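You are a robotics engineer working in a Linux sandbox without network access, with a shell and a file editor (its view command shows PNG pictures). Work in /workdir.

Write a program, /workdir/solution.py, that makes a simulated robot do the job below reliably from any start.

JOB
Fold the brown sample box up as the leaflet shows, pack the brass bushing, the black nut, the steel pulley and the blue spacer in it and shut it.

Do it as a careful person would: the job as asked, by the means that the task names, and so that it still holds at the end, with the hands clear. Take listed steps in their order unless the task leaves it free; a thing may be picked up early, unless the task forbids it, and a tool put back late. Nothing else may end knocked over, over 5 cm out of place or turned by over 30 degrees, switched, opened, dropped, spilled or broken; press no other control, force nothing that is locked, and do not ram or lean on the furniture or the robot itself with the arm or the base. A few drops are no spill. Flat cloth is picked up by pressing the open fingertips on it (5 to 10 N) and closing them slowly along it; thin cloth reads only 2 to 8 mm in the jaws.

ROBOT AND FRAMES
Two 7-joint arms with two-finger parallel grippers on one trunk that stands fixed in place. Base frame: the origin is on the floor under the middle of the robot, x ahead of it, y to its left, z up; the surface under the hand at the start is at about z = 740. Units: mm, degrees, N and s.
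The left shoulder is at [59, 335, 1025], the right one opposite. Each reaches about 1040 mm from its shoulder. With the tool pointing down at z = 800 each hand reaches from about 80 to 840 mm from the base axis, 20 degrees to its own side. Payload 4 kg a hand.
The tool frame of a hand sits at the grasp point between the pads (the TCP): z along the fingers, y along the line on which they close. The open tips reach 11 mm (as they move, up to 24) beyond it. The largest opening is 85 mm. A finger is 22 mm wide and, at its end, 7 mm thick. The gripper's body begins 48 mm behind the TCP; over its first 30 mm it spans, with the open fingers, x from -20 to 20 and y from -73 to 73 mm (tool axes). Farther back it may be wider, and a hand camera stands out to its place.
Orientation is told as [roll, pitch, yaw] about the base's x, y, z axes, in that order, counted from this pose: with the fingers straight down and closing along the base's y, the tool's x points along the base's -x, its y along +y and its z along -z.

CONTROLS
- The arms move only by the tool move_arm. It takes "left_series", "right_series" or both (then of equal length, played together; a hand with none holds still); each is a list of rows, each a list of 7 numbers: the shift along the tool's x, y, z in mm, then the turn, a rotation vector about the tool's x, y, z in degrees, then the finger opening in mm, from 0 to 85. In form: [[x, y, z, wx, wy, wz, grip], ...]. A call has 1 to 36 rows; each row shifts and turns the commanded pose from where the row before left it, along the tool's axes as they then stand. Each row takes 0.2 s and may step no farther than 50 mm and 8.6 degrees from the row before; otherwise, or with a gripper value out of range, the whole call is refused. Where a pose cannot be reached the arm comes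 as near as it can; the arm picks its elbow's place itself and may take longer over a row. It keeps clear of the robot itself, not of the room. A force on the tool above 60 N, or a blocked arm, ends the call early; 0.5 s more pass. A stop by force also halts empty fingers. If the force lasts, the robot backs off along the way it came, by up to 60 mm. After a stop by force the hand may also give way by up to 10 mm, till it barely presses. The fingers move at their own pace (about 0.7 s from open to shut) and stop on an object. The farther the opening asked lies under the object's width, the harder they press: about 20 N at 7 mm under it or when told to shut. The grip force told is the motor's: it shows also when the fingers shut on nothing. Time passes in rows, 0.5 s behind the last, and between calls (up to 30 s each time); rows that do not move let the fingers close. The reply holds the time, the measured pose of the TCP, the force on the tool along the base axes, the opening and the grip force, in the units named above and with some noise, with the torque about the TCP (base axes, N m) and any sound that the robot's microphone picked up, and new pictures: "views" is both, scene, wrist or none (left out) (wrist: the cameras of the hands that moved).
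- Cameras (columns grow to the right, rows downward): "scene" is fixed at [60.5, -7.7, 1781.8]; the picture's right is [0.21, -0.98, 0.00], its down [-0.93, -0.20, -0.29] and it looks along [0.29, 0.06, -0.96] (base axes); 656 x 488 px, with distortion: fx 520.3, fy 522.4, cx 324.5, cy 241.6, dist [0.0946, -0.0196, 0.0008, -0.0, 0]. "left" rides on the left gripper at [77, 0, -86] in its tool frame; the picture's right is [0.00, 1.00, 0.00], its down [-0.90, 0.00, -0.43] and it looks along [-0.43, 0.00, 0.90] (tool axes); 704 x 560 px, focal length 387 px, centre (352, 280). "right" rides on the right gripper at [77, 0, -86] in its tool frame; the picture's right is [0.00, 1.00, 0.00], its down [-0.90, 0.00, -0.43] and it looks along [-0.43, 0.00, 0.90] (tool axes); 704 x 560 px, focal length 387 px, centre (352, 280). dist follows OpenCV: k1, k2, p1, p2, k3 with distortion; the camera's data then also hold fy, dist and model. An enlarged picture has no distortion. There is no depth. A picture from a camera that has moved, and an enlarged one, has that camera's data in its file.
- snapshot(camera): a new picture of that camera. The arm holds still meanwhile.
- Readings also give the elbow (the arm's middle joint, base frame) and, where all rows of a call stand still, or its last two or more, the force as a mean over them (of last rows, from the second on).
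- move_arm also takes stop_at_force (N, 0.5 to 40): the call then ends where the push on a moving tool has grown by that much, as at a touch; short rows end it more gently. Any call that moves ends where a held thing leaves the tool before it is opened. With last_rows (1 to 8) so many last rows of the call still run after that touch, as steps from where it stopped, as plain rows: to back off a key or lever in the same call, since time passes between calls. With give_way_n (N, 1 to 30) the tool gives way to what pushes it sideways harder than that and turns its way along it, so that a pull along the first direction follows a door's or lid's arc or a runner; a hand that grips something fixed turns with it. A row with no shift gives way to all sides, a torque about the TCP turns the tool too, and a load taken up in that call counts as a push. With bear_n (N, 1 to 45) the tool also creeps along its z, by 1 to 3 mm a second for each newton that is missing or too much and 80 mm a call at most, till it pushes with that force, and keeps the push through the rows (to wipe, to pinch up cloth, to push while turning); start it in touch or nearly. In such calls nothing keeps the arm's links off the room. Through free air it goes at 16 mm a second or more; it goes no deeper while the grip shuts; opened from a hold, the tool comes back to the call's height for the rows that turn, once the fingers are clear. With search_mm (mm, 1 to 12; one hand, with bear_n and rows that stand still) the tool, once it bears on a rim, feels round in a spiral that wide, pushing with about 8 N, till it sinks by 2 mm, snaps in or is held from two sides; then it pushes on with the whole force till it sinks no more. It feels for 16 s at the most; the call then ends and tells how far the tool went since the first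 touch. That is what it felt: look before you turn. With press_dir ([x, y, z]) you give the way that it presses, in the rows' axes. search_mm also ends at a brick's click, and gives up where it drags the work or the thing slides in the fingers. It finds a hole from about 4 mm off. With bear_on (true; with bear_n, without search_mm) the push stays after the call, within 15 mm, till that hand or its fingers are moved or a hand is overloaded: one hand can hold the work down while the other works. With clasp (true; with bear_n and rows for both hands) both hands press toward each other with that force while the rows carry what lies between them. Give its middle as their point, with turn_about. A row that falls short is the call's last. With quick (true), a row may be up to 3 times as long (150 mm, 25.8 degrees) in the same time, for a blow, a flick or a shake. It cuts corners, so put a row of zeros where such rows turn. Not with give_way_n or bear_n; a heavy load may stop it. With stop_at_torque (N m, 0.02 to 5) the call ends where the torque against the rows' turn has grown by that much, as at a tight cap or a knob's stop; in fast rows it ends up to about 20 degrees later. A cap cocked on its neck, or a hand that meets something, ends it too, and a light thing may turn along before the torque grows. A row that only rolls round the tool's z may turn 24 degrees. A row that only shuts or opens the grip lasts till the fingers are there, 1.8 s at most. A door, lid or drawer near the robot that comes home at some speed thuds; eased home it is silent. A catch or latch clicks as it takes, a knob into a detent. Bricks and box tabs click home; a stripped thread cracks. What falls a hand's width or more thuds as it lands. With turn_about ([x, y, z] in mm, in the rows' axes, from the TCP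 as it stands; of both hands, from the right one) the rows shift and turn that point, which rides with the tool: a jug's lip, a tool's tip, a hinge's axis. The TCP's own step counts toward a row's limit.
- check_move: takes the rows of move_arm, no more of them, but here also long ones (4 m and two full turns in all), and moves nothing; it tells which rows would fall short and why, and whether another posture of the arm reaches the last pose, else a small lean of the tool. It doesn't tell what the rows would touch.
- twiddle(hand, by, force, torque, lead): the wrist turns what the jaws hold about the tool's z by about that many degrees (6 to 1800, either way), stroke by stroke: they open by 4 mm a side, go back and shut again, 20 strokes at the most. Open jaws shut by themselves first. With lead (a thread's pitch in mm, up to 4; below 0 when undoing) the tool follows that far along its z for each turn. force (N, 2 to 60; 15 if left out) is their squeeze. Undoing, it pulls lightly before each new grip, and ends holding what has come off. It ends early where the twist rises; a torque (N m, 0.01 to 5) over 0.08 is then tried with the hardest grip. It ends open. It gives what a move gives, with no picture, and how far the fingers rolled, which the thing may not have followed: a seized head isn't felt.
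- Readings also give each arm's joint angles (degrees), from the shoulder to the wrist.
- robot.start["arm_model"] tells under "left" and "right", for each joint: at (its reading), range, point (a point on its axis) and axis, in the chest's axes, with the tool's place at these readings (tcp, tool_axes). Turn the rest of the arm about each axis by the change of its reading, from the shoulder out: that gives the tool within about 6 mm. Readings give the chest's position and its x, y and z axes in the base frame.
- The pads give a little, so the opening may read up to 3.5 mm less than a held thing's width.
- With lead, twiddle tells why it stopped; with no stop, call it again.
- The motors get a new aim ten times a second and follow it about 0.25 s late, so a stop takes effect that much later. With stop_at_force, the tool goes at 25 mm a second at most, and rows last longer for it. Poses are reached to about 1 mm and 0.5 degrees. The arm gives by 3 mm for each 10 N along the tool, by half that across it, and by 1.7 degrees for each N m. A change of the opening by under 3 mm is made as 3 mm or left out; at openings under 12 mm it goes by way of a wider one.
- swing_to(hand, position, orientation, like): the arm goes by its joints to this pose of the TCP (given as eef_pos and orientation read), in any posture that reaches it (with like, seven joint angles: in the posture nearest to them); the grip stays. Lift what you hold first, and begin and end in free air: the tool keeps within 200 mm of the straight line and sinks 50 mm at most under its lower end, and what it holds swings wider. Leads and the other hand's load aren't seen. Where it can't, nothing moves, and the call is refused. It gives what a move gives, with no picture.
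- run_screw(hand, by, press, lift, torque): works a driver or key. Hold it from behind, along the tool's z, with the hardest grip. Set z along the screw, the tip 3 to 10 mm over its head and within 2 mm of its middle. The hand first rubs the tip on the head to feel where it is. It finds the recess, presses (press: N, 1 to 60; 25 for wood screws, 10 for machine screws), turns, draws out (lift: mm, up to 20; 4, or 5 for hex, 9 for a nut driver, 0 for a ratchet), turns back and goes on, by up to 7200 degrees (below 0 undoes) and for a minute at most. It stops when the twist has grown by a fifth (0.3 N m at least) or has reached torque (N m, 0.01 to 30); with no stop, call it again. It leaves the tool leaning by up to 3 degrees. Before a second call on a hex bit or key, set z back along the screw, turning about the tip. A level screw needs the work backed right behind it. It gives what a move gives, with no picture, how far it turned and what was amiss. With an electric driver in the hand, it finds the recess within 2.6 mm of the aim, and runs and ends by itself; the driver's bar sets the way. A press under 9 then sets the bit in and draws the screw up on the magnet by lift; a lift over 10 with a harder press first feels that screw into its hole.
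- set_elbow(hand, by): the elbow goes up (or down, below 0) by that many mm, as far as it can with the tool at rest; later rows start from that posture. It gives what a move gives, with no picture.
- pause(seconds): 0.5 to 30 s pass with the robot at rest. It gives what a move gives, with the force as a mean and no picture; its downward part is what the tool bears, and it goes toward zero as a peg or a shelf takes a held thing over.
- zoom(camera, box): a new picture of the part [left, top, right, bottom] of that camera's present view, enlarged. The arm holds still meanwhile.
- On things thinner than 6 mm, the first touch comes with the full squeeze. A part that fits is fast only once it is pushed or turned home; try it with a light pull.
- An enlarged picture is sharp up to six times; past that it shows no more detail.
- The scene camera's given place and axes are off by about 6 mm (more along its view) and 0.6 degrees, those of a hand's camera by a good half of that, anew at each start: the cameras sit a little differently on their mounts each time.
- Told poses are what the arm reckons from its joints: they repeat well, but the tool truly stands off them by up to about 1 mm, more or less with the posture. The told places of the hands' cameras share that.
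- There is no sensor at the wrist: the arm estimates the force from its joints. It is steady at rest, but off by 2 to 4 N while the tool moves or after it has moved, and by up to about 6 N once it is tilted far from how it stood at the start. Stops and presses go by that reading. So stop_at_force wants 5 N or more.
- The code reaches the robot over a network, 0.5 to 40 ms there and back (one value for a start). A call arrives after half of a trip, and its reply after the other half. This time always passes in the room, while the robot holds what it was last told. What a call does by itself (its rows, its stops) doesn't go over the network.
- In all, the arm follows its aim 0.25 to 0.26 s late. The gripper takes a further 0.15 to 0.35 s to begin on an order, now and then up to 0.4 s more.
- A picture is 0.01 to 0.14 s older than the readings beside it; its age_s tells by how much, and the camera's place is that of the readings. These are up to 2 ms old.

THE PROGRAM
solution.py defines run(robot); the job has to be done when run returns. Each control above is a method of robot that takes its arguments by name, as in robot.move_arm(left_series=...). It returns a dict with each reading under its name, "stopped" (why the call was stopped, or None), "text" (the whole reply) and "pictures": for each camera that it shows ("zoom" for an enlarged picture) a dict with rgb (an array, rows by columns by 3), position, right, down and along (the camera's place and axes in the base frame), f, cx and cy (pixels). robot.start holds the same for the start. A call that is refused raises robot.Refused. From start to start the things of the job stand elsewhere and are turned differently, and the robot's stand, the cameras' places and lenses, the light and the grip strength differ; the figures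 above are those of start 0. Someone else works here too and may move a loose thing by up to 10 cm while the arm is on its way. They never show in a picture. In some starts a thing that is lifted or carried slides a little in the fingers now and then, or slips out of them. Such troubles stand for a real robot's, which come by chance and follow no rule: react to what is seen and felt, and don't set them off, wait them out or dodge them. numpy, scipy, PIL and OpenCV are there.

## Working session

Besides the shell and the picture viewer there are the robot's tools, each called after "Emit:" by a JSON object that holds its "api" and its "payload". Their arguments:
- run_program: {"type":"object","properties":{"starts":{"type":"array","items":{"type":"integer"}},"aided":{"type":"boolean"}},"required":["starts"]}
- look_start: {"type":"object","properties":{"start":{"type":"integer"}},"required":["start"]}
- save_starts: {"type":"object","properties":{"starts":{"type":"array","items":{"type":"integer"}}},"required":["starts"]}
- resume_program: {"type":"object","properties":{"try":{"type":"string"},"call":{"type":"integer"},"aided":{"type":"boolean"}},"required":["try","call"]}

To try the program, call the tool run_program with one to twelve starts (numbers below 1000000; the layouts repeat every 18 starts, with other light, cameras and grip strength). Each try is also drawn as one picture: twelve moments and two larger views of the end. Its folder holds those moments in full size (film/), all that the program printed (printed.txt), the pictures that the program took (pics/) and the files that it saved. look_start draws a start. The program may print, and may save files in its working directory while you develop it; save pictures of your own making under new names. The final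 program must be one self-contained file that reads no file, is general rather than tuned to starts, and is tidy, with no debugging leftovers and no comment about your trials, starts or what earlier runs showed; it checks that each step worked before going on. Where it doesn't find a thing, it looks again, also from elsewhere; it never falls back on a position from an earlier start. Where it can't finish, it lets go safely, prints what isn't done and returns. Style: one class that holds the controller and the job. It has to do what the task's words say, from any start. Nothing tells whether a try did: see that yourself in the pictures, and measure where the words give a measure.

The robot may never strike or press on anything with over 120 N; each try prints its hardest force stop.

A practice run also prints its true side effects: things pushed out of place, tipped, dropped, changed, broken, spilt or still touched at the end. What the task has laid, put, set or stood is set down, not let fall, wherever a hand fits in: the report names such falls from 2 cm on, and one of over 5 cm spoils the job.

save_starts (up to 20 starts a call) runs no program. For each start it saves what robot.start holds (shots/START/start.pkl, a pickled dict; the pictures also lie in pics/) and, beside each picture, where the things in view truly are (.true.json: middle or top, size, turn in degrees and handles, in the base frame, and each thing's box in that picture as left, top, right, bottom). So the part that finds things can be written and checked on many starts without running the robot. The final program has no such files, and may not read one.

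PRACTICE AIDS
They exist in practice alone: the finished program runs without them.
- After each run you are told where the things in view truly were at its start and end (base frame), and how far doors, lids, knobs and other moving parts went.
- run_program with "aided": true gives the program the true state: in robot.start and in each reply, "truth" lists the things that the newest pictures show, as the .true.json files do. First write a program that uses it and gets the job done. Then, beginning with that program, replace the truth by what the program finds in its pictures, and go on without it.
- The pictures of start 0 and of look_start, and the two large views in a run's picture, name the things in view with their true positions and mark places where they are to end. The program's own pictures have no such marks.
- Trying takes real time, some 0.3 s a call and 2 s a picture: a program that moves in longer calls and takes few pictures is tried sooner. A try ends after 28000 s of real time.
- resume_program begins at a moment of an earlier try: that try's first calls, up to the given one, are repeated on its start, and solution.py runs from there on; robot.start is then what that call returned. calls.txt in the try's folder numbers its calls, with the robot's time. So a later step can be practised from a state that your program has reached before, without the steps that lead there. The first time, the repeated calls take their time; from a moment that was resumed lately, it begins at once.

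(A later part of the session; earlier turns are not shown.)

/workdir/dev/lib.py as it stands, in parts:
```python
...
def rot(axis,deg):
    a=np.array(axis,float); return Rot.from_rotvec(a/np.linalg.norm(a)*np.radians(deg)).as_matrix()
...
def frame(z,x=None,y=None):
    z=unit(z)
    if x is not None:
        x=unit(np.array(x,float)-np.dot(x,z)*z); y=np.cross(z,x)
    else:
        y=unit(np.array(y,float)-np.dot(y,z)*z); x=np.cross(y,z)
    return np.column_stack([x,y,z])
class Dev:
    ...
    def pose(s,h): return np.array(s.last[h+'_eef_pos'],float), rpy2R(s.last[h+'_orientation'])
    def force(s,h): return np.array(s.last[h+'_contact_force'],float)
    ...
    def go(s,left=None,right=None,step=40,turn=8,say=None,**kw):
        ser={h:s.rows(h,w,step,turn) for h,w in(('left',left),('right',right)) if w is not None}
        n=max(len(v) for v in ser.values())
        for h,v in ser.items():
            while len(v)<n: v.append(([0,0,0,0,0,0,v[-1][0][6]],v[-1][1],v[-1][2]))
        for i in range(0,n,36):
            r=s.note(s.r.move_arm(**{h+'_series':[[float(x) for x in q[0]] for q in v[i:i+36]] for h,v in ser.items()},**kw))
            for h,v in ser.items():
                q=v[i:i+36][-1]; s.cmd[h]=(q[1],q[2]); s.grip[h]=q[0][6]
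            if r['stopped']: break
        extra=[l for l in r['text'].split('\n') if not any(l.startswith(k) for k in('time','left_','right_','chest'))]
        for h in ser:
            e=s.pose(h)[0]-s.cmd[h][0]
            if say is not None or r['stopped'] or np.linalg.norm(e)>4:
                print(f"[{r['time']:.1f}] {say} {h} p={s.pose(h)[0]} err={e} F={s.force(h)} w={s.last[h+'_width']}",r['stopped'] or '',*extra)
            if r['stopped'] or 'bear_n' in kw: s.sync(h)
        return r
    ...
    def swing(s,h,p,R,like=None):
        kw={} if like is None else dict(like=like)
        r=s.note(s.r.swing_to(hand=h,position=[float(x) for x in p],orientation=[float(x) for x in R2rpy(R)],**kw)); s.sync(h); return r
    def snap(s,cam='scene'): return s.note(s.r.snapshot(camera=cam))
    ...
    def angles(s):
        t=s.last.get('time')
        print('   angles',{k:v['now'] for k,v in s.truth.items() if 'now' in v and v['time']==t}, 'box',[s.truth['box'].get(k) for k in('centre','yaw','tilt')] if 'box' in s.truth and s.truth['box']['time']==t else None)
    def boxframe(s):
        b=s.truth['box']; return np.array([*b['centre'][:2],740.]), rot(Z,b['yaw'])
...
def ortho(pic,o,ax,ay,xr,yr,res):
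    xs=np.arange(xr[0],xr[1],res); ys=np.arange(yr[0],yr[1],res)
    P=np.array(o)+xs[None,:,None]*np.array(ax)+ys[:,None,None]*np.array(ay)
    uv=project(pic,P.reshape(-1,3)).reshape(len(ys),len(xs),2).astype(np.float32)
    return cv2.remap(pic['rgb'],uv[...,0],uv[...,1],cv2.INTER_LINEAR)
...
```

Emit:
{"api": "run_program", "payload": {"starts": [12], "aided": true}}

```text
start 12: the program ran to its end; ended at 35 s after 17 calls; force stops 0; side effects: none; picture: runs/004_start12/film.png
truly, at the start (base frame, mm): brown sample box middle [414.0, 45.0, 741.0], turned -178.0 degrees; brass bushing middle [615.0, 244.0, 750.0], turned 145.0 degrees; brown sample box inside top [414.0, 43.0, 743.0], turned -178.0 degrees; black nut middle [607.0, 132.0, 748.0], turned -98.0 degrees; steel pulley middle [294.0, -296.0, 749.0], turned -67.0 degrees; blue spacer middle [400.0, -359.0, 749.0], turned 98.0 degrees; brown sample box lid flap middle [422.0, -242.0, 741.0], turned to 0.0 degrees (shut 90.0, open 0.0); brown sample box left front ear middle [517.0, 150.0, 741.0], turned to -0.0 degrees (shut 90.0, open 0.0); brown sample box left lid wing middle [515.0, -152.0, 741.0], turned to 0.0 degrees (shut 90.0, open 0.0); brown sample box lid middle [419.0, -151.0, 741.0], turned to 0.0 degrees (shut 90.0, open 0.0); brown sample box inner wall middle [410.0, 200.0, 741.0], turned to 0.0 degrees (shut 90.0, open 0.0); brown sample box wall top middle [411.0, 173.0, 741.0], turned to -0.0 degrees (shut 90.0, open 0.0); brown sample box front wall middle [411.0, 146.0, 741.0], turned to -0.0 degrees (shut 90.0, open 0.0); brown sample box right lid wing middle [324.0, -157.0, 741.0], turned to 0.0 degrees (shut 90.0, open 0.0); brown sample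 box left side middle [520.0, 48.0, 741.0], turned to -0.0 degrees (shut 90.0, open 0.0); brown sample box back wall middle [417.0, -56.0, 741.0], turned to -0.0 degrees (shut 90.0, open 0.0)
truly, at the end (base frame, mm): brown sample box middle [419.0, 45.0, 741.0], turned -179.0 degrees; brass bushing middle [615.0, 244.0, 750.0], turned 145.0 degrees; brown sample box inside top [419.0, 43.0, 743.0], turned -179.0 degrees; black nut middle [607.0, 132.0, 748.0], turned -98.0 degrees; steel pulley middle [294.0, -296.0, 749.0], turned -67.0 degrees; blue spacer middle [400.0, -359.0, 749.0], turned 98.0 degrees; brown sample box right side middle [313.0, 43.0, 741.0], turned to -0.0 degrees (shut 90.0, open 0.0); brown sample box right back ear middle [315.0, -58.0, 742.0], turned to 0.0 degrees (shut 90.0, open 0.0); brown sample box front wall middle [417.0, 145.0, 741.0], turned to 0.0 degrees (shut 90.0, open 0.0); brown sample box wall top middle [416.0, 173.0, 741.0], turned to 0.0 degrees (shut 90.0, open 0.0); brown sample box left side middle [524.0, 47.0, 741.0], turned to 0.0 degrees (shut 90.0, open 0.0); brown sample box right front ear middle [311.0, 145.0, 741.0], turned to 0.0 degrees (shut 90.0, open 0.0); brown sample box left front ear middle [522.0, 149.0, 741.0], turned to 0.0 degrees (shut 90.0, open 0.0); brown sample box inner wall middle [415.0, 200.0, 741.0], turned to 0.0 degrees (shut 90.0, open 0.0); brown sample box back wall middle [421.0, -56.0, 741.0], turned to -0.0 degrees (shut 90.0, open 0.0); brown sample box left back ear middle [526.0, -53.0, 741.0], turned to -0.0 degrees (shut 90.0, open 0.0)
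truly, parts that move: brown sample box lid flap turns from 90 (shut) to 0 (open) degrees: 0 at the start, 0 to 0 on the way, 0 at the end; brown sample box left front ear turns from 90 (shut) to 0 (open) degrees: -0 at the start, -0 to -0 on the way, 0 at the end; brown sample box left lid wing turns from 90 (shut) to 0 (open) degrees: 0 at the start, 0 to 0 on the way, 0 at the end; brown sample box lid turns from 90 (shut) to 0 (open) degrees: 0 at the start, 0 to 0 on the way, 0 at the end; brown sample box inner wall turns from 90 (shut) to 0 (open) degrees: 0 at the start, 0 to 0 on the way, 0 at the end; brown sample box wall top turns from 90 (shut) to 0 (open) degrees: -0 at the start, -0 to -0 on the way, 0 at the end; brown sample box front wall turns from 90 (shut) to 0 (open) degrees: -0 at the start, -0 to -0 on the way, 0 at the end; brown sample box right lid wing turns from 90 (shut) to 0 (open) degrees: 0 at the start, 0 to 0 on the way, 0 at the end
joints allow a turn about the tool's z of: [350.0, -120.0] hardest press of base, trunk or arm so far: 61 N stops so far: 3
[29.2] z1.5 right p=[264.   18.7 765.6] err=[ 0.2 -1.  -0.4] F=[-0.5  0.5  0. ] w=0.0  right joints allow a turn about the tool's z of: [350.0, -120.0] hardest press of base, trunk or arm so far: 61 N stops so far: 3
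[31.3] edge right p=[279.   19.9 765.1] err=[ 0.2 -0.4 -0.4] F=[0.6 0.9 0.2] w=0.0  right joints allow a turn about the tool's z of: [350.0, -110.0] hardest press of base, trunk or arm so far: 61 N stops so far: 3
[135.8  20.4   0.9]
[32.2] lift3 right p=[279.5  20.1 767.9] err=[-0.1 -0.2 -0.6] F=[0.1 1.5 0.1] w=0.0  right joints allow a turn about the tool's z of: [350.0, -110.0] hardest press of base, trunk or arm so far: 61 N stops so far: 3
   angles {'left front ear': 0.0, 'inner wall': 0.0, 'wall top': 0.0, 'front wall': 0.0, 'left side': 0.0, 'back wall': -0.0, 'right back ear': 0.0, 'right side': -0.0, 'right front ear': 0.0, 'left back ear': -0.0} box [[419.0, 45.0, 741.0], -179.0, 0]
[33.2] lift6 right p=[279.8  19.8 771.5] err=[-0.1 -0.5  0. ] F=[0.1 1.3 0.9] w=0.0  right joints allow a turn about the tool's z of: [350.0, -110.0] hardest press of base, trunk or arm so far: 61 N stops so far: 3
   angles {'left front ear': 0.0, 'inner wall': 0.0, 'wall top': 0.0, 'front wall': 0.0, 'left side': 0.0, 'back wall': -0.0, 'right back ear': 0.0, 'right side': -0.0, 'right front ear': 0.0, 'left back ear': -0.0} box [[419.0, 45.0, 741.0], -179.0, 0]
[34.3] lift10 right p=[280.4  19.4 775.4] err=[-0.1 -0.9 -0.1] F=[ 0.3 -0.4  1.8] w=0.0  right joints allow a turn about the tool's z of: [350.0, -110.0] hardest press of base, trunk or arm so far: 61 N stops so far: 3
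   angles {'left front ear': 0.0, 'inner wall': 0.0, 'wall top': 0.0, 'front wall': 0.0, 'left side': 0.0, 'back wall': -0.0, 'right back ear': 0.0, 'right side': -0.0, 'right front ear': 0.0, 'left back ear': -0.0} box [[419.0, 45.0, 741.0], -179.0, 0]
[35.4] lift14 right p=[281.5  20.  779.1] err=[-0.1 -0.4 -0.4] F=[0.3 1.  1.2] w=0.0  right joints allow a turn about the tool's z of: [350.0, -110.0] hardest press of base, trunk or arm so far: 61 N stops so far: 3
   angles {'left front ear': 0.0, 'inner wall': 0.0, 'wall top': 0.0, 'front wall': 0.0, 'left side': 0.0, 'back wall': -0.0, 'right back ear': 0.0, 'right side': -0.0, 'right front ear': 0.0, 'left back ear': -0.0} box [[419.0, 45.0, 741.0], -179.0, 0]
   angles {} box None
   angles {} box None
```

```bash
cd /workdir; sed -i "s/not any(l.startswith(k) for k in('time','left_','right_','chest'))/not any(l.startswith(k) for k in('time','left_','right_','chest','left joints','right joints','hardest','stops so'))/" dev/lib.py; sed 's/right joints allow[^]]*\]//; s/left joints allow[^]]*\]//' runs/004_start12/printed.txt | head -14 | cut -c1-400; ls runs/004_start12/pics
```

```text
[2.6] pre left p=[446.5 113.6 922.2] err=[18.4 42.5 43.7] F=[ 0.6 -1.1 -0.5] w=0.0 stopped in row 10 (left hand): the arm was blocked (upper arm on something outside); the commanded pose is now the measured one   the left upper arm leant on something, up to 26 N stops so far: 1 stopped in row 10 (left hand): the arm was blocked (upper arm on something outside); the commanded pose is now the measur
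[2.6] pre right p=[291.3 -18.9 901.4] err=[ 27.5 -38.6  17.2] F=[-0.7  0.7  0. ] w=0.0 stopped in row 10 (left hand): the arm was blocked (upper arm on something outside); the commanded pose is now the measured one   the left upper arm leant on something, up to 26 N stops so far: 1 stopped in row 10 (left hand): the arm was blocked (upper arm on something outside); the commanded pose is now the me
[4.3] pre left p=[443.5  92.5 900.6] err=[ 15.4  21.4 122.1] F=[0.1 0.6 0.8] w=0.0 stopped in row 2 (left hand): the arm was blocked; the commanded pose is now the measured one   the left upper arm leant on something, up to 55 N hardest press of base, trunk or arm so far: 52 N stops so far: 2 stopped in row 2 (left hand): the arm was blocked; the commanded pose is now the measured one
[4.3] pre right p=[287.5 -14.3 881.8] err=[ 23.7 -34.  105.6] F=[ 0.3 -0.5  0.4] w=0.0 stopped in row 2 (left hand): the arm was blocked; the commanded pose is now the measured one   the left upper arm leant on something, up to 55 N hardest press of base, trunk or arm so far: 52 N stops so far: 2 stopped in row 2 (left hand): the arm was blocked; the commanded pose is now the measured one
   angles {'left front ear': -0.0, 'inner wall': 0.0, 'wall top': -0.0, 'front wall': -0.0, 'right lid wing': 0.0, 'left side': -0.0, 'back wall': -0.0, 'right back ear': 0.0, 'right side': -0.0, 'right front ear': -0.0} box [[414.0, 45.0, 741.0], -178.0, 0]
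[9.5] touch left p=[436.5  80.7 852.3] err=[ 4.3  3.9 56.1] F=[-1.5  0.  -0.2] w=0.0 stopped in row 20 (left hand): the arm was blocked (upper arm on something outside); the commanded pose is now the measured one  the left upper arm leant on something, up to 66 N hardest press of base, trunk or arm so far: 61 N stops so far: 3 stopped in row 20 (left hand): the arm was blocked (upper arm on someth
tip [-23.7 -19.3  93.8]
[10.8] bear left p=[435.5  82.6 834.6] err=[ -1.    1.9 -17.7] F=[-0.6 -1.4  1.1] w=0.0   hardest press of base, trunk or arm so far: 61 N stops so far: 3
tip [-22.8 -21.3  76.1]
[24.7] touch right p=[268.2  16.2 764.5] err=[ 4.4 -3.5  6.3] F=[-1.3  0.1  0.9] w=0.0 stopped in row 28 (right hand): the force on the tool changed by as much as was asked; the commanded pose now lies on the row's line, as far along as the tool got  hardest press of base, trunk or arm so far: 61 N stops so far: 3 stopped in row 28 (right hand): the force on the tool changed by as much as was aske
z0 0.29999999999995447
[25.8] z0 right p=[263.8  18.8 764.5] err=[ 0.  -0.9  0. ] F=[-0.2  0.1  1.3] w=0.0   hardest press of base, trunk or arm so far: 61 N stops so far: 3
[26.9] z0.5 right p=[263.8  18.8 764.5] err=[ 0.  -0.9 -0.5] F=[-0.3  0.4  1.1] w=0.0   hardest press of base, trunk or arm so far: 61 N stops so far: 3
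[28.1] z1 right p=[264.1  18.7 765.6] err=[ 0.3 -1.   0.1] F=[-0.7  0.5  0.2] w=0.0   hardest press of base, trunk or arm so far: 61 N stops so far: 3
000_left.json
000_left.png
000_right.json
000_right.png
000_scene.json
000_scene.png
002_left.json
002_left.png
002_right.json
002_right.png
002_scene.json
002_scene.png
020_right.json
020_right.png
021_scene.json
021_scene.png
```

View /workdir/runs/004_start12/film.png

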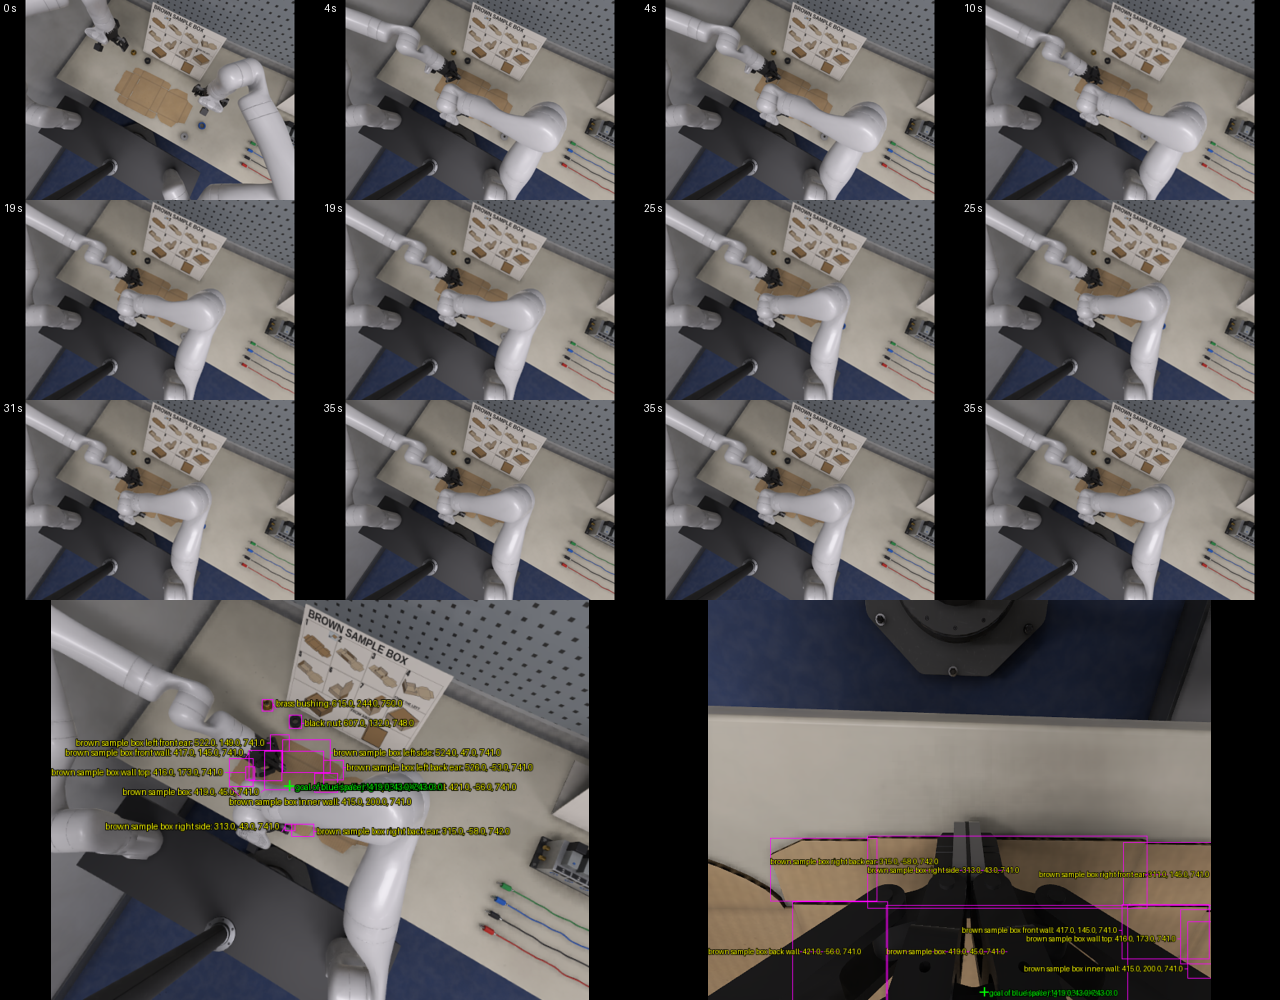

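```bash
cd /workdir; cat > dev/map.py <<'EOF'
import sys; sys.path.insert(0,'dev')
from lib import *
import json
tiles=[]
for i in range(18):
    s=pickle.load(open(f'shots/{i}/start.pkl','rb'))
    T={}
    for c in('scene','left','right'):
        for t in json.load(open(f'shots/{i}/pics/000_{c}.true.json'))['things']: T[t['name']]=t
    L=T.get('leaflet',{})
    print(i,L.get('centre'),L.get('yaw'),s['left_eef_pos'],s['left_orientation'][2],s['right_eef_pos'],s['right_orientation'][2],s['pictures']['scene']['position'],s['pictures']['scene']['f'], [k for k in T if 'sample' not in k and k not in('leaflet','brass bushing','black nut','steel pulley','blue spacer')][:2])
    im=ortho(s['pictures']['scene'],[0,0,740],-Y,-X,(-900,700),(-1000,-50),3.3)[...,::-1].copy()
    for v in range(200,1000,200):
        y=int((1000-v)/3.3); cv2.line(im,(0,y),(im.shape[1],y),(0,0,255),1)
    for v in range(-600,900,300):
        x=int((900-v)/3.3); cv2.line(im,(x,0),(x,im.shape[0]),(0,0,255),1)
    cv2.putText(im,str(i),(5,25),0,0.8,(0,255,255),2)
    tiles.append(im)
tiles+= [tiles[0]*0]*2
cv2.imwrite('pics/a.png',np.vstack([np.hstack(tiles[k*4:k*4+4]) for k in range(5)]))
EOF
python3 dev/map.py
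```

```text
0 [690.0, 98.0, 873.0] -92.0 [490.7, 233.0, 1068.1] 0.0 [449.7, -95.5, 1067.3] 0.0 [  60.5   -7.7 1781.8] 520.3 []
1 None None [488.0, 238.3, 992.8] 0.1 [494.8, -224.4, 1046.2] 0.0 [  23.  -389.8 1604.9] 604.6 []
2 [656.0, 48.0, 873.0] -89.0 [447.7, 104.6, 1058.2] -0.1 [539.2, -320.4, 999.0] 0.0 [ 138.9 -798.7 1408.6] 598.4 []
3 None None [472.3, 412.0, 1004.0] -0.1 [457.0, -47.2, 982.5] -0.1 [ 167.3  107.2 1764.4] 571.7 []
4 None None [544.3, 277.6, 998.0] 0.0 [448.2, -100.9, 1041.0] 0.1 [ -411.7 -1133.1  1792.2] 646.6 []
5 None None [499.3, 215.3, 1031.2] 0.1 [444.2, -119.2, 1056.8] 0.0 [  325.3 -1013.   1571.6] 646.6 []
6 [734.0, 22.0, 873.0] -89.0 [499.5, 305.6, 1003.4] 0.1 [511.1, -185.8, 1048.6] 0.0 [ 193.  -672.2 1365.8] 546.8 []
7 None None [415.2, 197.9, 1076.9] 0.0 [494.3, -226.4, 1015.2] 0.0 [  111.7 -1149.6  1235. ] 646.6 []
8 None None [454.2, 72.4, 1030.3] 0.0 [545.0, -353.7, 1006.5] 0.1 [  21.3   33.6 2151.1] 646.6 []
9 None None [486.3, 242.2, 1015.2] 0.0 [513.9, -176.8, 1033.7] 0.0 [-460.  -875.8 1986.9] 646.6 []
10 None None [434.0, 151.8, 1060.8] 0.0 [490.0, -236.1, 1060.8] 0.0 [ 270.1  493.  1578.6] 646.6 []
11 None None [470.7, 271.8, 1012.7] 0.0 [519.8, -157.5, 974.1] 0.0 [ 204.1   18.5 1720.1] 560.3 []
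12 None None [496.2, 222.8, 1033.0] 0.2 [472.5, -269.6, 1016.5] 0.1 [ 229.6 -159.5 1745.3] 399.6 []
13 None None [495.3, 384.3, 979.7] -0.1 [458.6, -36.0, 989.7] 0.1 [  89.3 -644.1 1371.6] 605.2 []
14 None None [428.3, 168.2, 1075.8] 0.1 [425.7, -173.7, 1073.0] 0.0 [  146.6 -1051.3  1623.5] 646.6 []
15 [721.0, 32.0, 873.0] -84.0 [514.5, 175.2, 1007.8] 0.0 [488.4, -239.0, 1020.6] 0.0 [ 213.4 -722.2 1398.4] 499.4 []
16 None None [524.4, 141.0, 1025.7] 0.0 [513.3, -439.4, 1016.1] -0.1 [ 192.4   23.7 1783. ] 553.1 []
17 None None [496.3, 222.3, 1037.4] 0.0 [497.0, -220.7, 990.4] 0.0 [ 206.  -198.5 2180.5] 646.6 []
```

View /workdir/pics/a.png

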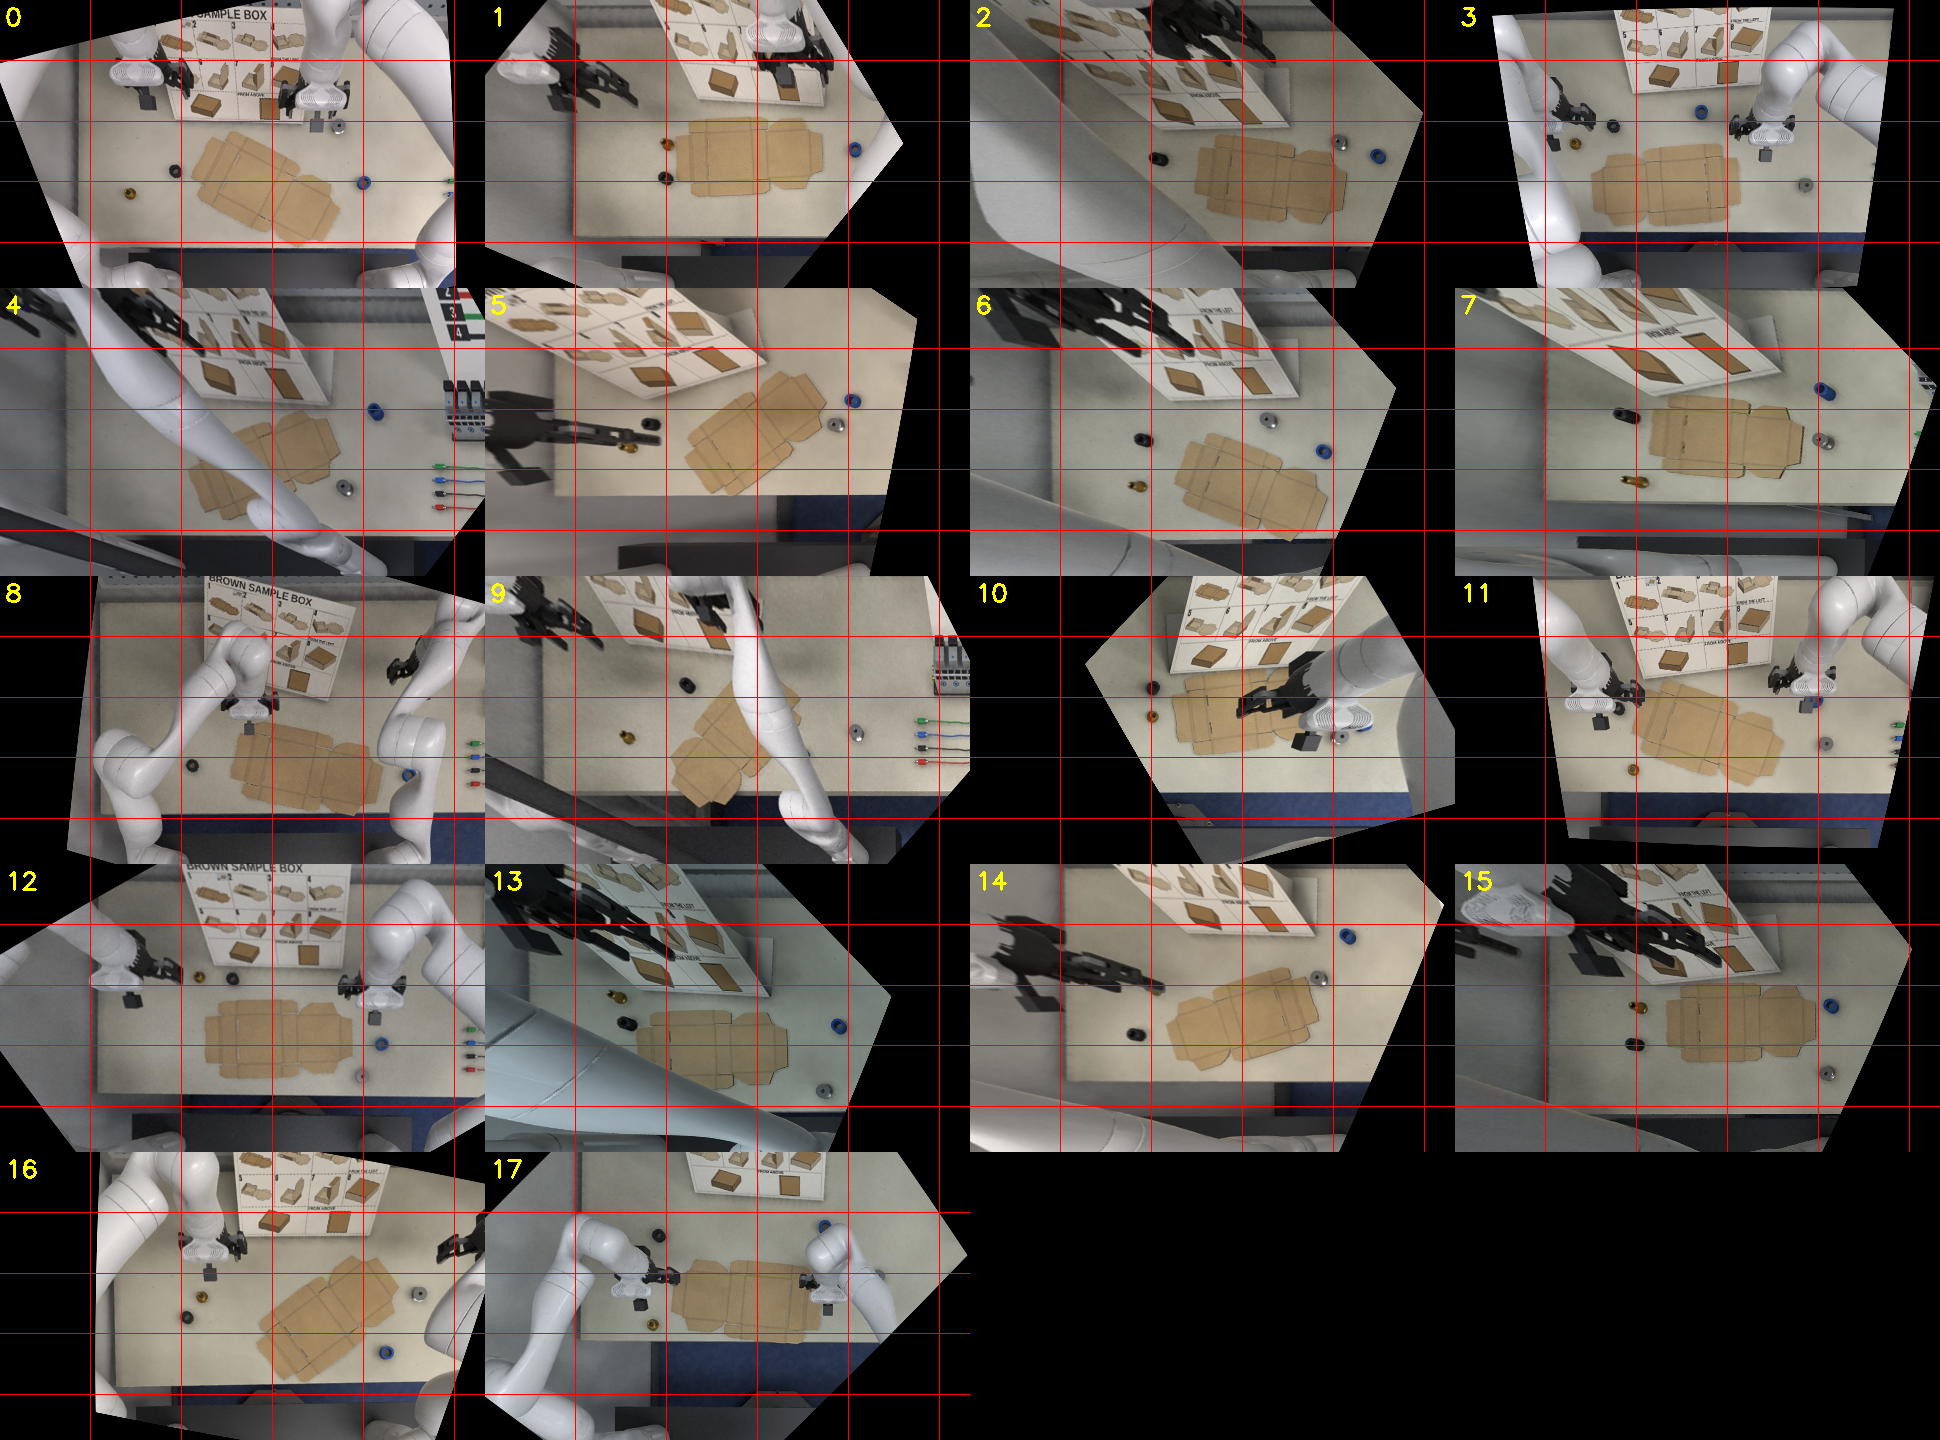

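```bash
cd /workdir; cat >> dev/lib.py <<'EOF'

class Kin:
    def __init__(s,m,chest=(0,0,1024.8)):
        s.at=np.array(m['at']); s.rng=np.array(m['range']); s.pt=np.array(m['point'])+chest; s.ax=np.array(m['axis']); s.ax/=np.linalg.norm(s.ax,axis=1)[:,None]
        s.tcp=np.array(m['tcp'])+chest; s.R=np.array(m['tool_axes']).T
    def fk(s,q):
        R=np.eye(3); t=np.zeros(3); pts=[]; axs=[]
        for Rk,p,a in zip(Rot.from_rotvec(s.ax*np.radians(np.array(q)-s.at)[:,None]).as_matrix(),s.pt,s.ax):
            pts.append(R@p+t); axs.append(R@a); t=t+R@(p-Rk@p); R=R@Rk
        return R@s.tcp+t,R@s.R,np.array(pts),np.array(axs)
    def ik(s,p,R,q0,ey=None):
        q=np.array(q0,float)
        for it in range(60):
            p1,R1,pts,axs=s.fk(q)
            e=np.r_[p-p1,300*Rot.from_matrix(R@R1.T).as_rotvec()]
            J=np.vstack([np.cross(axs,p1-pts).T,300*axs.T])
            if ey is not None:
                Je=np.zeros(7); Je[:3]=np.cross(axs[:3],pts[3]-pts[:3])[:,1]
                J=np.vstack([J,0.3*Je]); e=np.r_[e,0.3*(ey-pts[3,1])]
            if np.linalg.norm(e)<0.1: break
            dq=np.degrees(J.T@np.linalg.solve(J@J.T+100*np.eye(len(e)),e))
            q=np.clip(q+dq*min(1,20/np.abs(dq).max()),s.rng[:,0]+3,s.rng[:,1]-3)
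        return q,np.linalg.norm(e[:6]),pts
    def best(s,p,R,ey):
        out=[]
        for j7 in(-120,0,120):
            q,e,pts=s.ik(p,R,[15,25,-10,90,0,70,j7],ey); out.append((e+abs(q[6])*0.01,q,e,pts))
        return min(out,key=lambda a:a[0])[1:]
def _sw(s,h,p,R,ey=None):
    if not hasattr(s,'kin'):
        m=pickle.load(open('/workdir/shots/0/start.pkl','rb'))['arm_model']; s.kin={k:Kin(v) for k,v in m.items()}
    q,e,pts=s.kin[h].best(p,R,(330 if h=='left' else -330) if ey is None else ey)
    r=s.swing(h,p,R,like=[float(x) for x in q])
    print(f"[{r['time']:.1f}] swing",h,'want',q,round(e,1),'got',r[h+'_joint angles'],r[h+'_elbow'],r['stopped'] or '')
Dev.sw=_sw
def _angles(s,*names):
    T=s.last.get('truth') or []
    print('   ',{t['name'][17:]:t['now'] for t in T if 'now' in t and 'sample' in t['name'] and (abs(t['now'])>0.5)},[(t['centre'],t['yaw'],t['tilt']) for t in T if t['name']=='brown sample box'])
Dev.angles=_angles
EOF
cat > solution.py <<'EOF'
import sys; sys.path.insert(0,'/workdir/dev')
from lib import *
def run(robot):
    d=Dev(robot)
    o,B=d.boxframe()
    P=lambda x,y,z:o+B@np.array([x,y,z],float)
    D=lambda x,y,z:B@np.array([x,y,z],float)
    T=np.array([0,0,24.2])
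    def tip(p,R): return (p-R@T,R)
    def where(h): p,R=d.pose(h); return B.T@(p+R@T-o)
    RL=frame(D(0,np.sin(np.radians(35)),-np.cos(np.radians(35))),x=D(-1,0,0))
    RR=frame(-Z,x=D(1,0,0))
    d.go(left=[(None,None,0)],right=[(None,None,0)])
    d.sw('left',*tip(P(-15,-10,150),RL))
    d.sw('right',*tip(P(151,20,150),RR))
    d.go(left=[tip(P(-15,-10,12),RL)],right=[tip(P(140+11,20,8),RR)],say='pre',views='both')
    print(d.last['left_elbow'],d.last['right_elbow'])
    d.m('left',tip(P(-15,-10,0),RL),stop_at_force=6,step=3,say='touch')
    print('tip',where('left'))
    d.m('left',(None,),(None,),(None,),(None,),bear_n=20,bear_on=True,press_dir=list(RL.T@-Z),say='bear')
    print('tip',where('left'))
    d.m('right',tip(P(151,20,-6),RR),stop_at_force=5,step=2,say='touch')
    z0=where('right')[2]; print('z0',z0)
    d.m('right',tip(P(151,20,z0+1),RR))
    d.m('right',tip(P(136,20,z0+1),RR),stop_at_force=5,step=2,say='edge')
    q=where('right'); print(q)
    for z in (3,6,10,14):
        d.m('right',tip(P(q[0]-47.6+np.sqrt(47.6**2-z*z)-0.5,20,z0+1+z),RR),step=2,say=f'lift{z}')
        d.angles()
    print(d.force('left'),where('left'))
EOF
```

```text
(no output)
```

Emit:
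{"api": "run_program", "payload": {"starts": [12], "aided": true}}

```text
start 12: the program ran to its end; ended at 26 s after 13 calls; force stops 0; side effects: sample box is still touched; picture: runs/005_start12/film.png
truly, at the start (base frame, mm): brown sample box middle [414.0, 45.0, 741.0], turned -178.0 degrees; brass bushing middle [615.0, 244.0, 750.0], turned 145.0 degrees; brown sample box inside top [414.0, 43.0, 743.0], turned -178.0 degrees; black nut middle [607.0, 132.0, 748.0], turned -98.0 degrees; steel pulley middle [294.0, -296.0, 749.0], turned -67.0 degrees; blue spacer middle [400.0, -359.0, 749.0], turned 98.0 degrees; brown sample box lid flap middle [422.0, -242.0, 741.0], turned to 0.0 degrees (shut 90.0, open 0.0); brown sample box left front ear middle [517.0, 150.0, 741.0], turned to -0.0 degrees (shut 90.0, open 0.0); brown sample box left lid wing middle [515.0, -152.0, 741.0], turned to 0.0 degrees (shut 90.0, open 0.0); brown sample box lid middle [419.0, -151.0, 741.0], turned to 0.0 degrees (shut 90.0, open 0.0); brown sample box inner wall middle [410.0, 200.0, 741.0], turned to 0.0 degrees (shut 90.0, open 0.0); brown sample box wall top middle [411.0, 173.0, 741.0], turned to -0.0 degrees (shut 90.0, open 0.0); brown sample box front wall middle [411.0, 146.0, 741.0], turned to -0.0 degrees (shut 90.0, open 0.0); brown sample box right lid wing middle [324.0, -157.0, 741.0], turned to 0.0 degrees (shut 90.0, open 0.0); brown sample box left side middle [520.0, 48.0, 741.0], turned to -0.0 degrees (shut 90.0, open 0.0); brown sample box back wall middle [417.0, -56.0, 741.0], turned to -0.0 degrees (shut 90.0, open 0.0)
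truly, at the end (base frame, mm): brown sample box middle [414.0, 45.0, 741.0], turned -178.0 degrees; brass bushing middle [615.0, 244.0, 750.0], turned 145.0 degrees; brown sample box inside top [414.0, 43.0, 743.0], turned -178.0 degrees; black nut middle [607.0, 132.0, 748.0], turned -98.0 degrees; steel pulley middle [294.0, -296.0, 749.0], turned -67.0 degrees; blue spacer middle [400.0, -359.0, 749.0], turned 98.0 degrees; brown sample box right side middle [309.0, 42.0, 742.0], turned to 0.2 degrees (shut 90.0, open 0.0); brown sample box front wall middle [411.0, 145.0, 741.0], turned to 0.0 degrees (shut 90.0, open 0.0); brown sample box right back ear middle [311.0, -58.0, 742.0], turned to 0.0 degrees (shut 90.0, open 0.0); brown sample box left side middle [520.0, 47.0, 741.0], turned to 0.0 degrees (shut 90.0, open 0.0); brown sample box wall top middle [411.0, 173.0, 742.0], turned to -0.0 degrees (shut 90.0, open 0.0); brown sample box left front ear middle [517.0, 150.0, 742.0], turned to 0.0 degrees (shut 90.0, open 0.0); brown sample box back wall middle [417.0, -56.0, 741.0], turned to 0.0 degrees (shut 90.0, open 0.0); brown sample box right front ear middle [306.0, 144.0, 742.0], turned to 0.0 degrees (shut 90.0, open 0.0); brown sample box inner wall middle [410.0, 200.0, 742.0], turned to -0.0 degrees (shut 90.0, open 0.0); brown sample box left back ear middle [522.0, -53.0, 741.0], turned to 0.0 degrees (shut 90.0, open 0.0)
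truly, parts that move: brown sample box lid flap turns from 90 (shut) to 0 (open) degrees: 0 at the start, 0 to 0 on the way, 0 at the end; brown sample box left front ear turns from 90 (shut) to 0 (open) degrees: -0 at the start, -0 to -0 on the way, 0 at the end; brown sample box left lid wing turns from 90 (shut) to 0 (open) degrees: 0 at the start, 0 to 0 on the way, 0 at the end; brown sample box lid turns from 90 (shut) to 0 (open) degrees: 0 at the start, 0 to 0 on the way, 0 at the end; brown sample box inner wall turns from 90 (shut) to 0 (open) degrees: 0 at the start, 0 to 0 on the way, -0 at the end; brown sample box wall top turns from 90 (shut) to 0 (open) degrees: -0 at the start, -0 to -0 on the way, -0 at the end; brown sample box front wall turns from 90 (shut) to 0 (open) degrees: -0 at the start, -0 to -0 on the way, 0 at the end; brown sample box right lid wing turns from 90 (shut) to 0 (open) degrees: 0 at the start, 0 to 0 on the way, 0 at the end
[9.0] swing left want [  1.8  25.5 -14.6 116.3 -47.5  38.3  21.5] 0.0 got [1.9, 25.3, -14.7, 116.2, -46.9, 38.2, 21.0] [238.9, 329.9, 1406.1] 
[12.6] swing right want [  8.1  41.7 -76.4 104.9  47.5  63.7  75.6] 55.3 got [15.4, 42.7, -72.9, 104.5, 44.6, 67.8, 78.8] [333.0, -265.1, 1338.2] 
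[13.9] pre left p=[428.   68.  770.9] err=[-0.2 -1.4 -0.9] F=[ 0.2 -0.1  0.9] w=0.0 
[13.9] pre right p=[262.3  19.4 771.8] err=[-1.5 -0.3 -0.4] F=[-0.1  1.5 -0.6] w=0.0 
[371.0, 381.0, 1304.0] [375.0, -201.9, 1272.9]
[15.4] touch left p=[427.6  68.4 764.5] err=[-0.6 -1.   4.7] F=[-0.9  1.2  3.5] w=0.0 stopped in row 4 (left hand): the force on the tool changed by as much as was asked; the commanded pose now lies on the row's line, as far along as the tool got stopped in row 4 (left hand): the force on the tool changed by as much as was asked; the commanded pose now lies on the row's line, as far along as the tool got
tip [-14.4  -8.9   4.8]
[16.8] bear left p=[427.6  68.4 763.5] err=[ 0.  0. -1.] F=[-2.4  3.6 20.9] w=0.0 
tip [-14.5  -8.8   3.8]
[18.5] touch right p=[261.4  19.1 764.5] err=[-2.4 -0.6  6.3] F=[-0.6  0.8  0.5] w=0.0 stopped in row 6 (right hand): the force on the tool changed by as much as was asked; the commanded pose now lies on the row's line, as far along as the tool got stopped in row 6 (right hand): the force on the tool changed by as much as was asked; the commanded pose now lies on the row's line, as far along as the tool got
z0 0.30003685869849045
[21.5] edge right p=[275.1  20.2 765.7] err=[-3.7 -0.1  0.2] F=[-0.1  0.6  1. ] w=0.0 stopped in row 8 (right hand): the force on the tool changed by as much as was asked; the commanded pose now lies on the row's line, as far along as the tool got stopped in row 8 (right hand): the force on the tool changed by as much as was asked; the commanded pose now lies on the row's line, as far along as the tool got
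[139.8  20.    1.5]
[22.5] lift3 right p=[276.4  20.1 768.8] err=[ 0.9 -0.1  0.3] F=[-0.1  0.3  1.1] w=0.0 
    {} [([414.0, 45.0, 741.0], -178.0, 0)]
[23.4] lift6 right p=[276.   20.3 770.9] err=[ 0.2  0.1 -0.6] F=[0.  1.2 0.2] w=0.0 
    {} [([414.0, 45.0, 741.0], -178.0, 0)]
[24.5] lift10 right p=[276.   19.9 775.2] err=[-0.5 -0.3 -0.3] F=[-0.9  0.6  0.5] w=0.0 
    {} [([414.0, 45.0, 741.0], -178.0, 0)]
[25.6] lift14 right p=[277.1  19.7 779.1] err=[-0.4 -0.5 -0.4] F=[-0.1  0.3  0.2] w=0.0 
    {} [([414.0, 45.0, 741.0], -178.0, 0)]
[-2.   3.3 20.8] [-14.4  -8.7   3.8]
```

```bash
cd /workdir; python3 - <<'EOF'
s=open('dev/lib.py').read()
s=s.replace("'hardest','stops so'","'hardest','stops so','stopped in'").replace("r['stopped'] or '',*extra)","(r['stopped'] or '')[:70],*[e for e in extra if e])")
open('dev/lib.py','w').write(s)
EOF
cat runs/005_start12/calls.txt; cat > solution.py <<'EOF'
import sys; sys.path.insert(0,'/workdir/dev')
from lib import *
def run(robot):
    d=Dev(robot)
    o,B=np.array([414,45,740.]),rot(Z,-178.4)
    P=lambda x,y,z:o+B@np.array([x,y,z],float)
    D=lambda x,y,z:B@np.array([x,y,z],float)
    T=np.array([0,0,24.2])
    def tip(p,R): return (p-R@T,R)
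    def where(h): p,R=d.pose(h); return B.T@(p+R@T-o)
    RR=frame(-Z,x=D(1,0,0))
    for dep in (1.5,2.5,3.5):
        x=140-dep
        d.m('right',tip(P(145,20,8),RR),tip(P(145,20,1),RR),tip(P(x,20,1),RR),(None,),(None,),step=3,say=f'push {dep}'); print(where('right'))
        for z in (3,6,10):
            d.m('right',tip(P(x-47.6+np.sqrt(47.6**2-z*z),20,1+z),RR),step=2,say=f'lift{z}')
            d.angles()
        if d.truth['right side']['now']>5: break
    print(d.force('left'),where('left'))
    d.snap('left')
EOF
```

```text
1 1.8 s move_arm
2 9.0 s swing_to
3 12.6 s swing_to
4 13.9 s move_arm
5 15.4 s move_arm
6 16.8 s move_arm
7 18.5 s move_arm
8 19.2 s move_arm
9 21.5 s move_arm
10 22.5 s move_arm
11 23.4 s move_arm
12 24.5 s move_arm
13 25.6 s move_arm
```

Emit:
{"api": "resume_program", "payload": {"try": "005_start12", "call": 9, "aided": true}}

```text
start 12: the program ran to its end; ended at 39 s after 13 calls; force stops 0; side effects: sample box is still touched; picture: runs/006_start12/film.png
truly, at the start (base frame, mm): brown sample box middle [414.0, 45.0, 741.0], turned -178.0 degrees; brass bushing middle [615.0, 244.0, 750.0], turned 145.0 degrees; brown sample box inside top [414.0, 43.0, 743.0], turned -178.0 degrees; black nut middle [607.0, 132.0, 748.0], turned -98.0 degrees; steel pulley middle [294.0, -296.0, 749.0], turned -67.0 degrees; blue spacer middle [400.0, -359.0, 749.0], turned 98.0 degrees; brown sample box lid flap middle [422.0, -242.0, 741.0], turned to 0.0 degrees (shut 90.0, open 0.0); brown sample box left front ear middle [517.0, 150.0, 741.0], turned to -0.0 degrees (shut 90.0, open 0.0); brown sample box left lid wing middle [515.0, -152.0, 741.0], turned to 0.0 degrees (shut 90.0, open 0.0);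 brown sample box lid middle [419.0, -151.0, 741.0], turned to 0.0 degrees (shut 90.0, open 0.0); brown sample box inner wall middle [410.0, 200.0, 741.0], turned to 0.0 degrees (shut 90.0, open 0.0); brown sample box wall top middle [411.0, 173.0, 741.0], turned to -0.0 degrees (shut 90.0, open 0.0); brown sample box front wall middle [411.0, 146.0, 741.0], turned to -0.0 degrees (shut 90.0, open 0.0); brown sample box right lid wing middle [324.0, -157.0, 741.0], turned to 0.0 degrees (shut 90.0, open 0.0); brown sample box left side middle [520.0, 48.0, 741.0], turned to -0.0 degrees (shut 90.0, open 0.0); brown sample box back wall middle [417.0, -56.0, 741.0], turned to -0.0 degrees (shut 90.0, open 0.0)
truly, at the end (base frame, mm): brown sample box middle [414.0, 44.0, 741.0], turned -178.0 degrees; brass bushing middle [615.0, 244.0, 750.0], turned 145.0 degrees; brown sample box inside top [414.0, 43.0, 743.0], turned -178.0 degrees; black nut middle [607.0, 132.0, 748.0], turned -98.0 degrees; steel pulley middle [294.0, -296.0, 749.0], turned -67.0 degrees; blue spacer middle [400.0, -359.0, 749.0], turned 98.0 degrees; brown sample box right side middle [309.0, 42.0, 742.0], turned to 0.6 degrees (shut 90.0, open 0.0); brown sample box front wall middle [412.0, 145.0, 741.0], turned to 0.0 degrees (shut 90.0, open 0.0); brown sample box right back ear middle [312.0, -59.0, 742.0], turned to 0.0 degrees (shut 90.0, open 0.0); brown sample box left side middle [520.0, 47.0, 741.0], turned to 0.0 degrees (shut 90.0, open 0.0); brown sample box wall top middle [411.0, 173.0, 742.0], turned to -0.0 degrees (shut 90.0, open 0.0); brown sample box left front ear middle [517.0, 150.0, 742.0], turned to 0.0 degrees (shut 90.0, open 0.0); brown sample box back wall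 middle [417.0, -56.0, 741.0], turned to 0.0 degrees (shut 90.0, open 0.0); brown sample box right front ear middle [306.0, 144.0, 742.0], turned to 0.0 degrees (shut 90.0, open 0.0); brown sample box inner wall middle [410.0, 200.0, 742.0], turned to -0.0 degrees (shut 90.0, open 0.0); brown sample box left back ear middle [523.0, -53.0, 741.0], turned to 0.0 degrees (shut 90.0, open 0.0)
truly, parts that move: brown sample box lid flap turns from 90 (shut) to 0 (open) degrees: 0 at the start, 0 to 0 on the way, 0 at the end; brown sample box left front ear turns from 90 (shut) to 0 (open) degrees: -0 at the start, -0 to -0 on the way, 0 at the end; brown sample box left lid wing turns from 90 (shut) to 0 (open) degrees: 0 at the start, 0 to 0 on the way, 0 at the end; brown sample box lid turns from 90 (shut) to 0 (open) degrees: 0 at the start, 0 to 0 on the way, 0 at the end; brown sample box inner wall turns from 90 (shut) to 0 (open) degrees: 0 at the start, 0 to 0 on the way, -0 at the end; brown sample box wall top turns from 90 (shut) to 0 (open) degrees: -0 at the start, -0 to -0 on the way, -0 at the end; brown sample box front wall turns from 90 (shut) to 0 (open) degrees: -0 at the start, -0 to -0 on the way, 0 at the end; brown sample box right lid wing turns from 90 (shut) to 0 (open) degrees: 0 at the start, 0 to 0 on the way, 0 at the end
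[24.3] push 1.5 right p=[275.   21.1 765.6] err=[-1.1 -0.   0.4] F=[-2.9  1.3  1.3] w=0.0 
[139.6  19.9   1.4]
[25.2] lift3 right p=[275.1  21.3 768.2] err=[-1.1  0.2  0. ] F=[-3.3  0.5  0.1] w=0.0 
    {'right side': 1.0} [([414.0, 45.0, 741.0], -178.0, 0)]
[26.1] lift6 right p=[276.3  20.8 771.6] err=[-0.2 -0.4  0.4] F=[1.1 1.7 0.7] w=0.0 
    {'right side': 0.9} [([414.0, 45.0, 741.0], -178.0, 0)]
[27.2] lift10 right p=[276.8  21.  775.4] err=[-0.4 -0.2  0.2] F=[-0.2  1.4  0. ] w=0.0 
    {'right side': 0.9} [([414.0, 45.0, 741.0], -178.0, 0)]
[29.9] push 2.5 right p=[275.1  20.7 765.6] err=[-2.  -0.5  0.4] F=[-3.7  0.   0.2] w=0.0 
[139.6  20.4   1.4]
[30.9] lift3 right p=[275.2  20.6 767.9] err=[-2.  -0.6 -0.3] F=[-2.6  0.3 -0.6] w=0.0 
    {'right side': 3.4} [([414.0, 45.0, 741.0], -178.0, 0)]
[31.8] lift6 right p=[277.2  20.8 771.8] err=[-0.3 -0.4  0.6] F=[-0.6  2.   1.3] w=0.0 
    {'right side': 1.1} [([414.0, 45.0, 741.0], -178.0, 0)]
[32.9] lift10 right p=[278.2  20.7 775.3] err=[ 0.  -0.5  0.1] F=[-0.9  0.4  0.6] w=0.0 
    {'right side': 1.1} [([414.0, 45.0, 741.0], -178.0, 0)]
[35.9] push 3.5 right p=[275.2  20.8 765.2] err=[-2.9 -0.4  0. ] F=[-4.5  0.1  2. ] w=0.0 
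[139.5  20.2   1. ]
[36.8] lift3 right p=[275.4  20.8 767.4] err=[-2.8 -0.4 -0.8] F=[-4.7  0.8 -0.7] w=0.0 
    {'right side': 3.3} [([414.0, 44.0, 741.0], -178.0, 0)]
[37.7] lift6 right p=[275.3  20.8 769.9] err=[-3.2 -0.4 -1.3] F=[-4.5  1.1 -0.6] w=0.0 
    {'right side': 5.6} [([414.0, 44.0, 741.0], -178.0, 0)]
[38.8] lift10 right p=[278.6  20.2 775.7] err=[-0.6 -1.   0.5] F=[-0.3  0.3 -0.7] w=0.0 
    {'right side': 0.6} [([414.0, 44.0, 741.0], -178.0, 0)]
[-1.7  2.9 20.8] [-14.6  -8.6   3.8]
```

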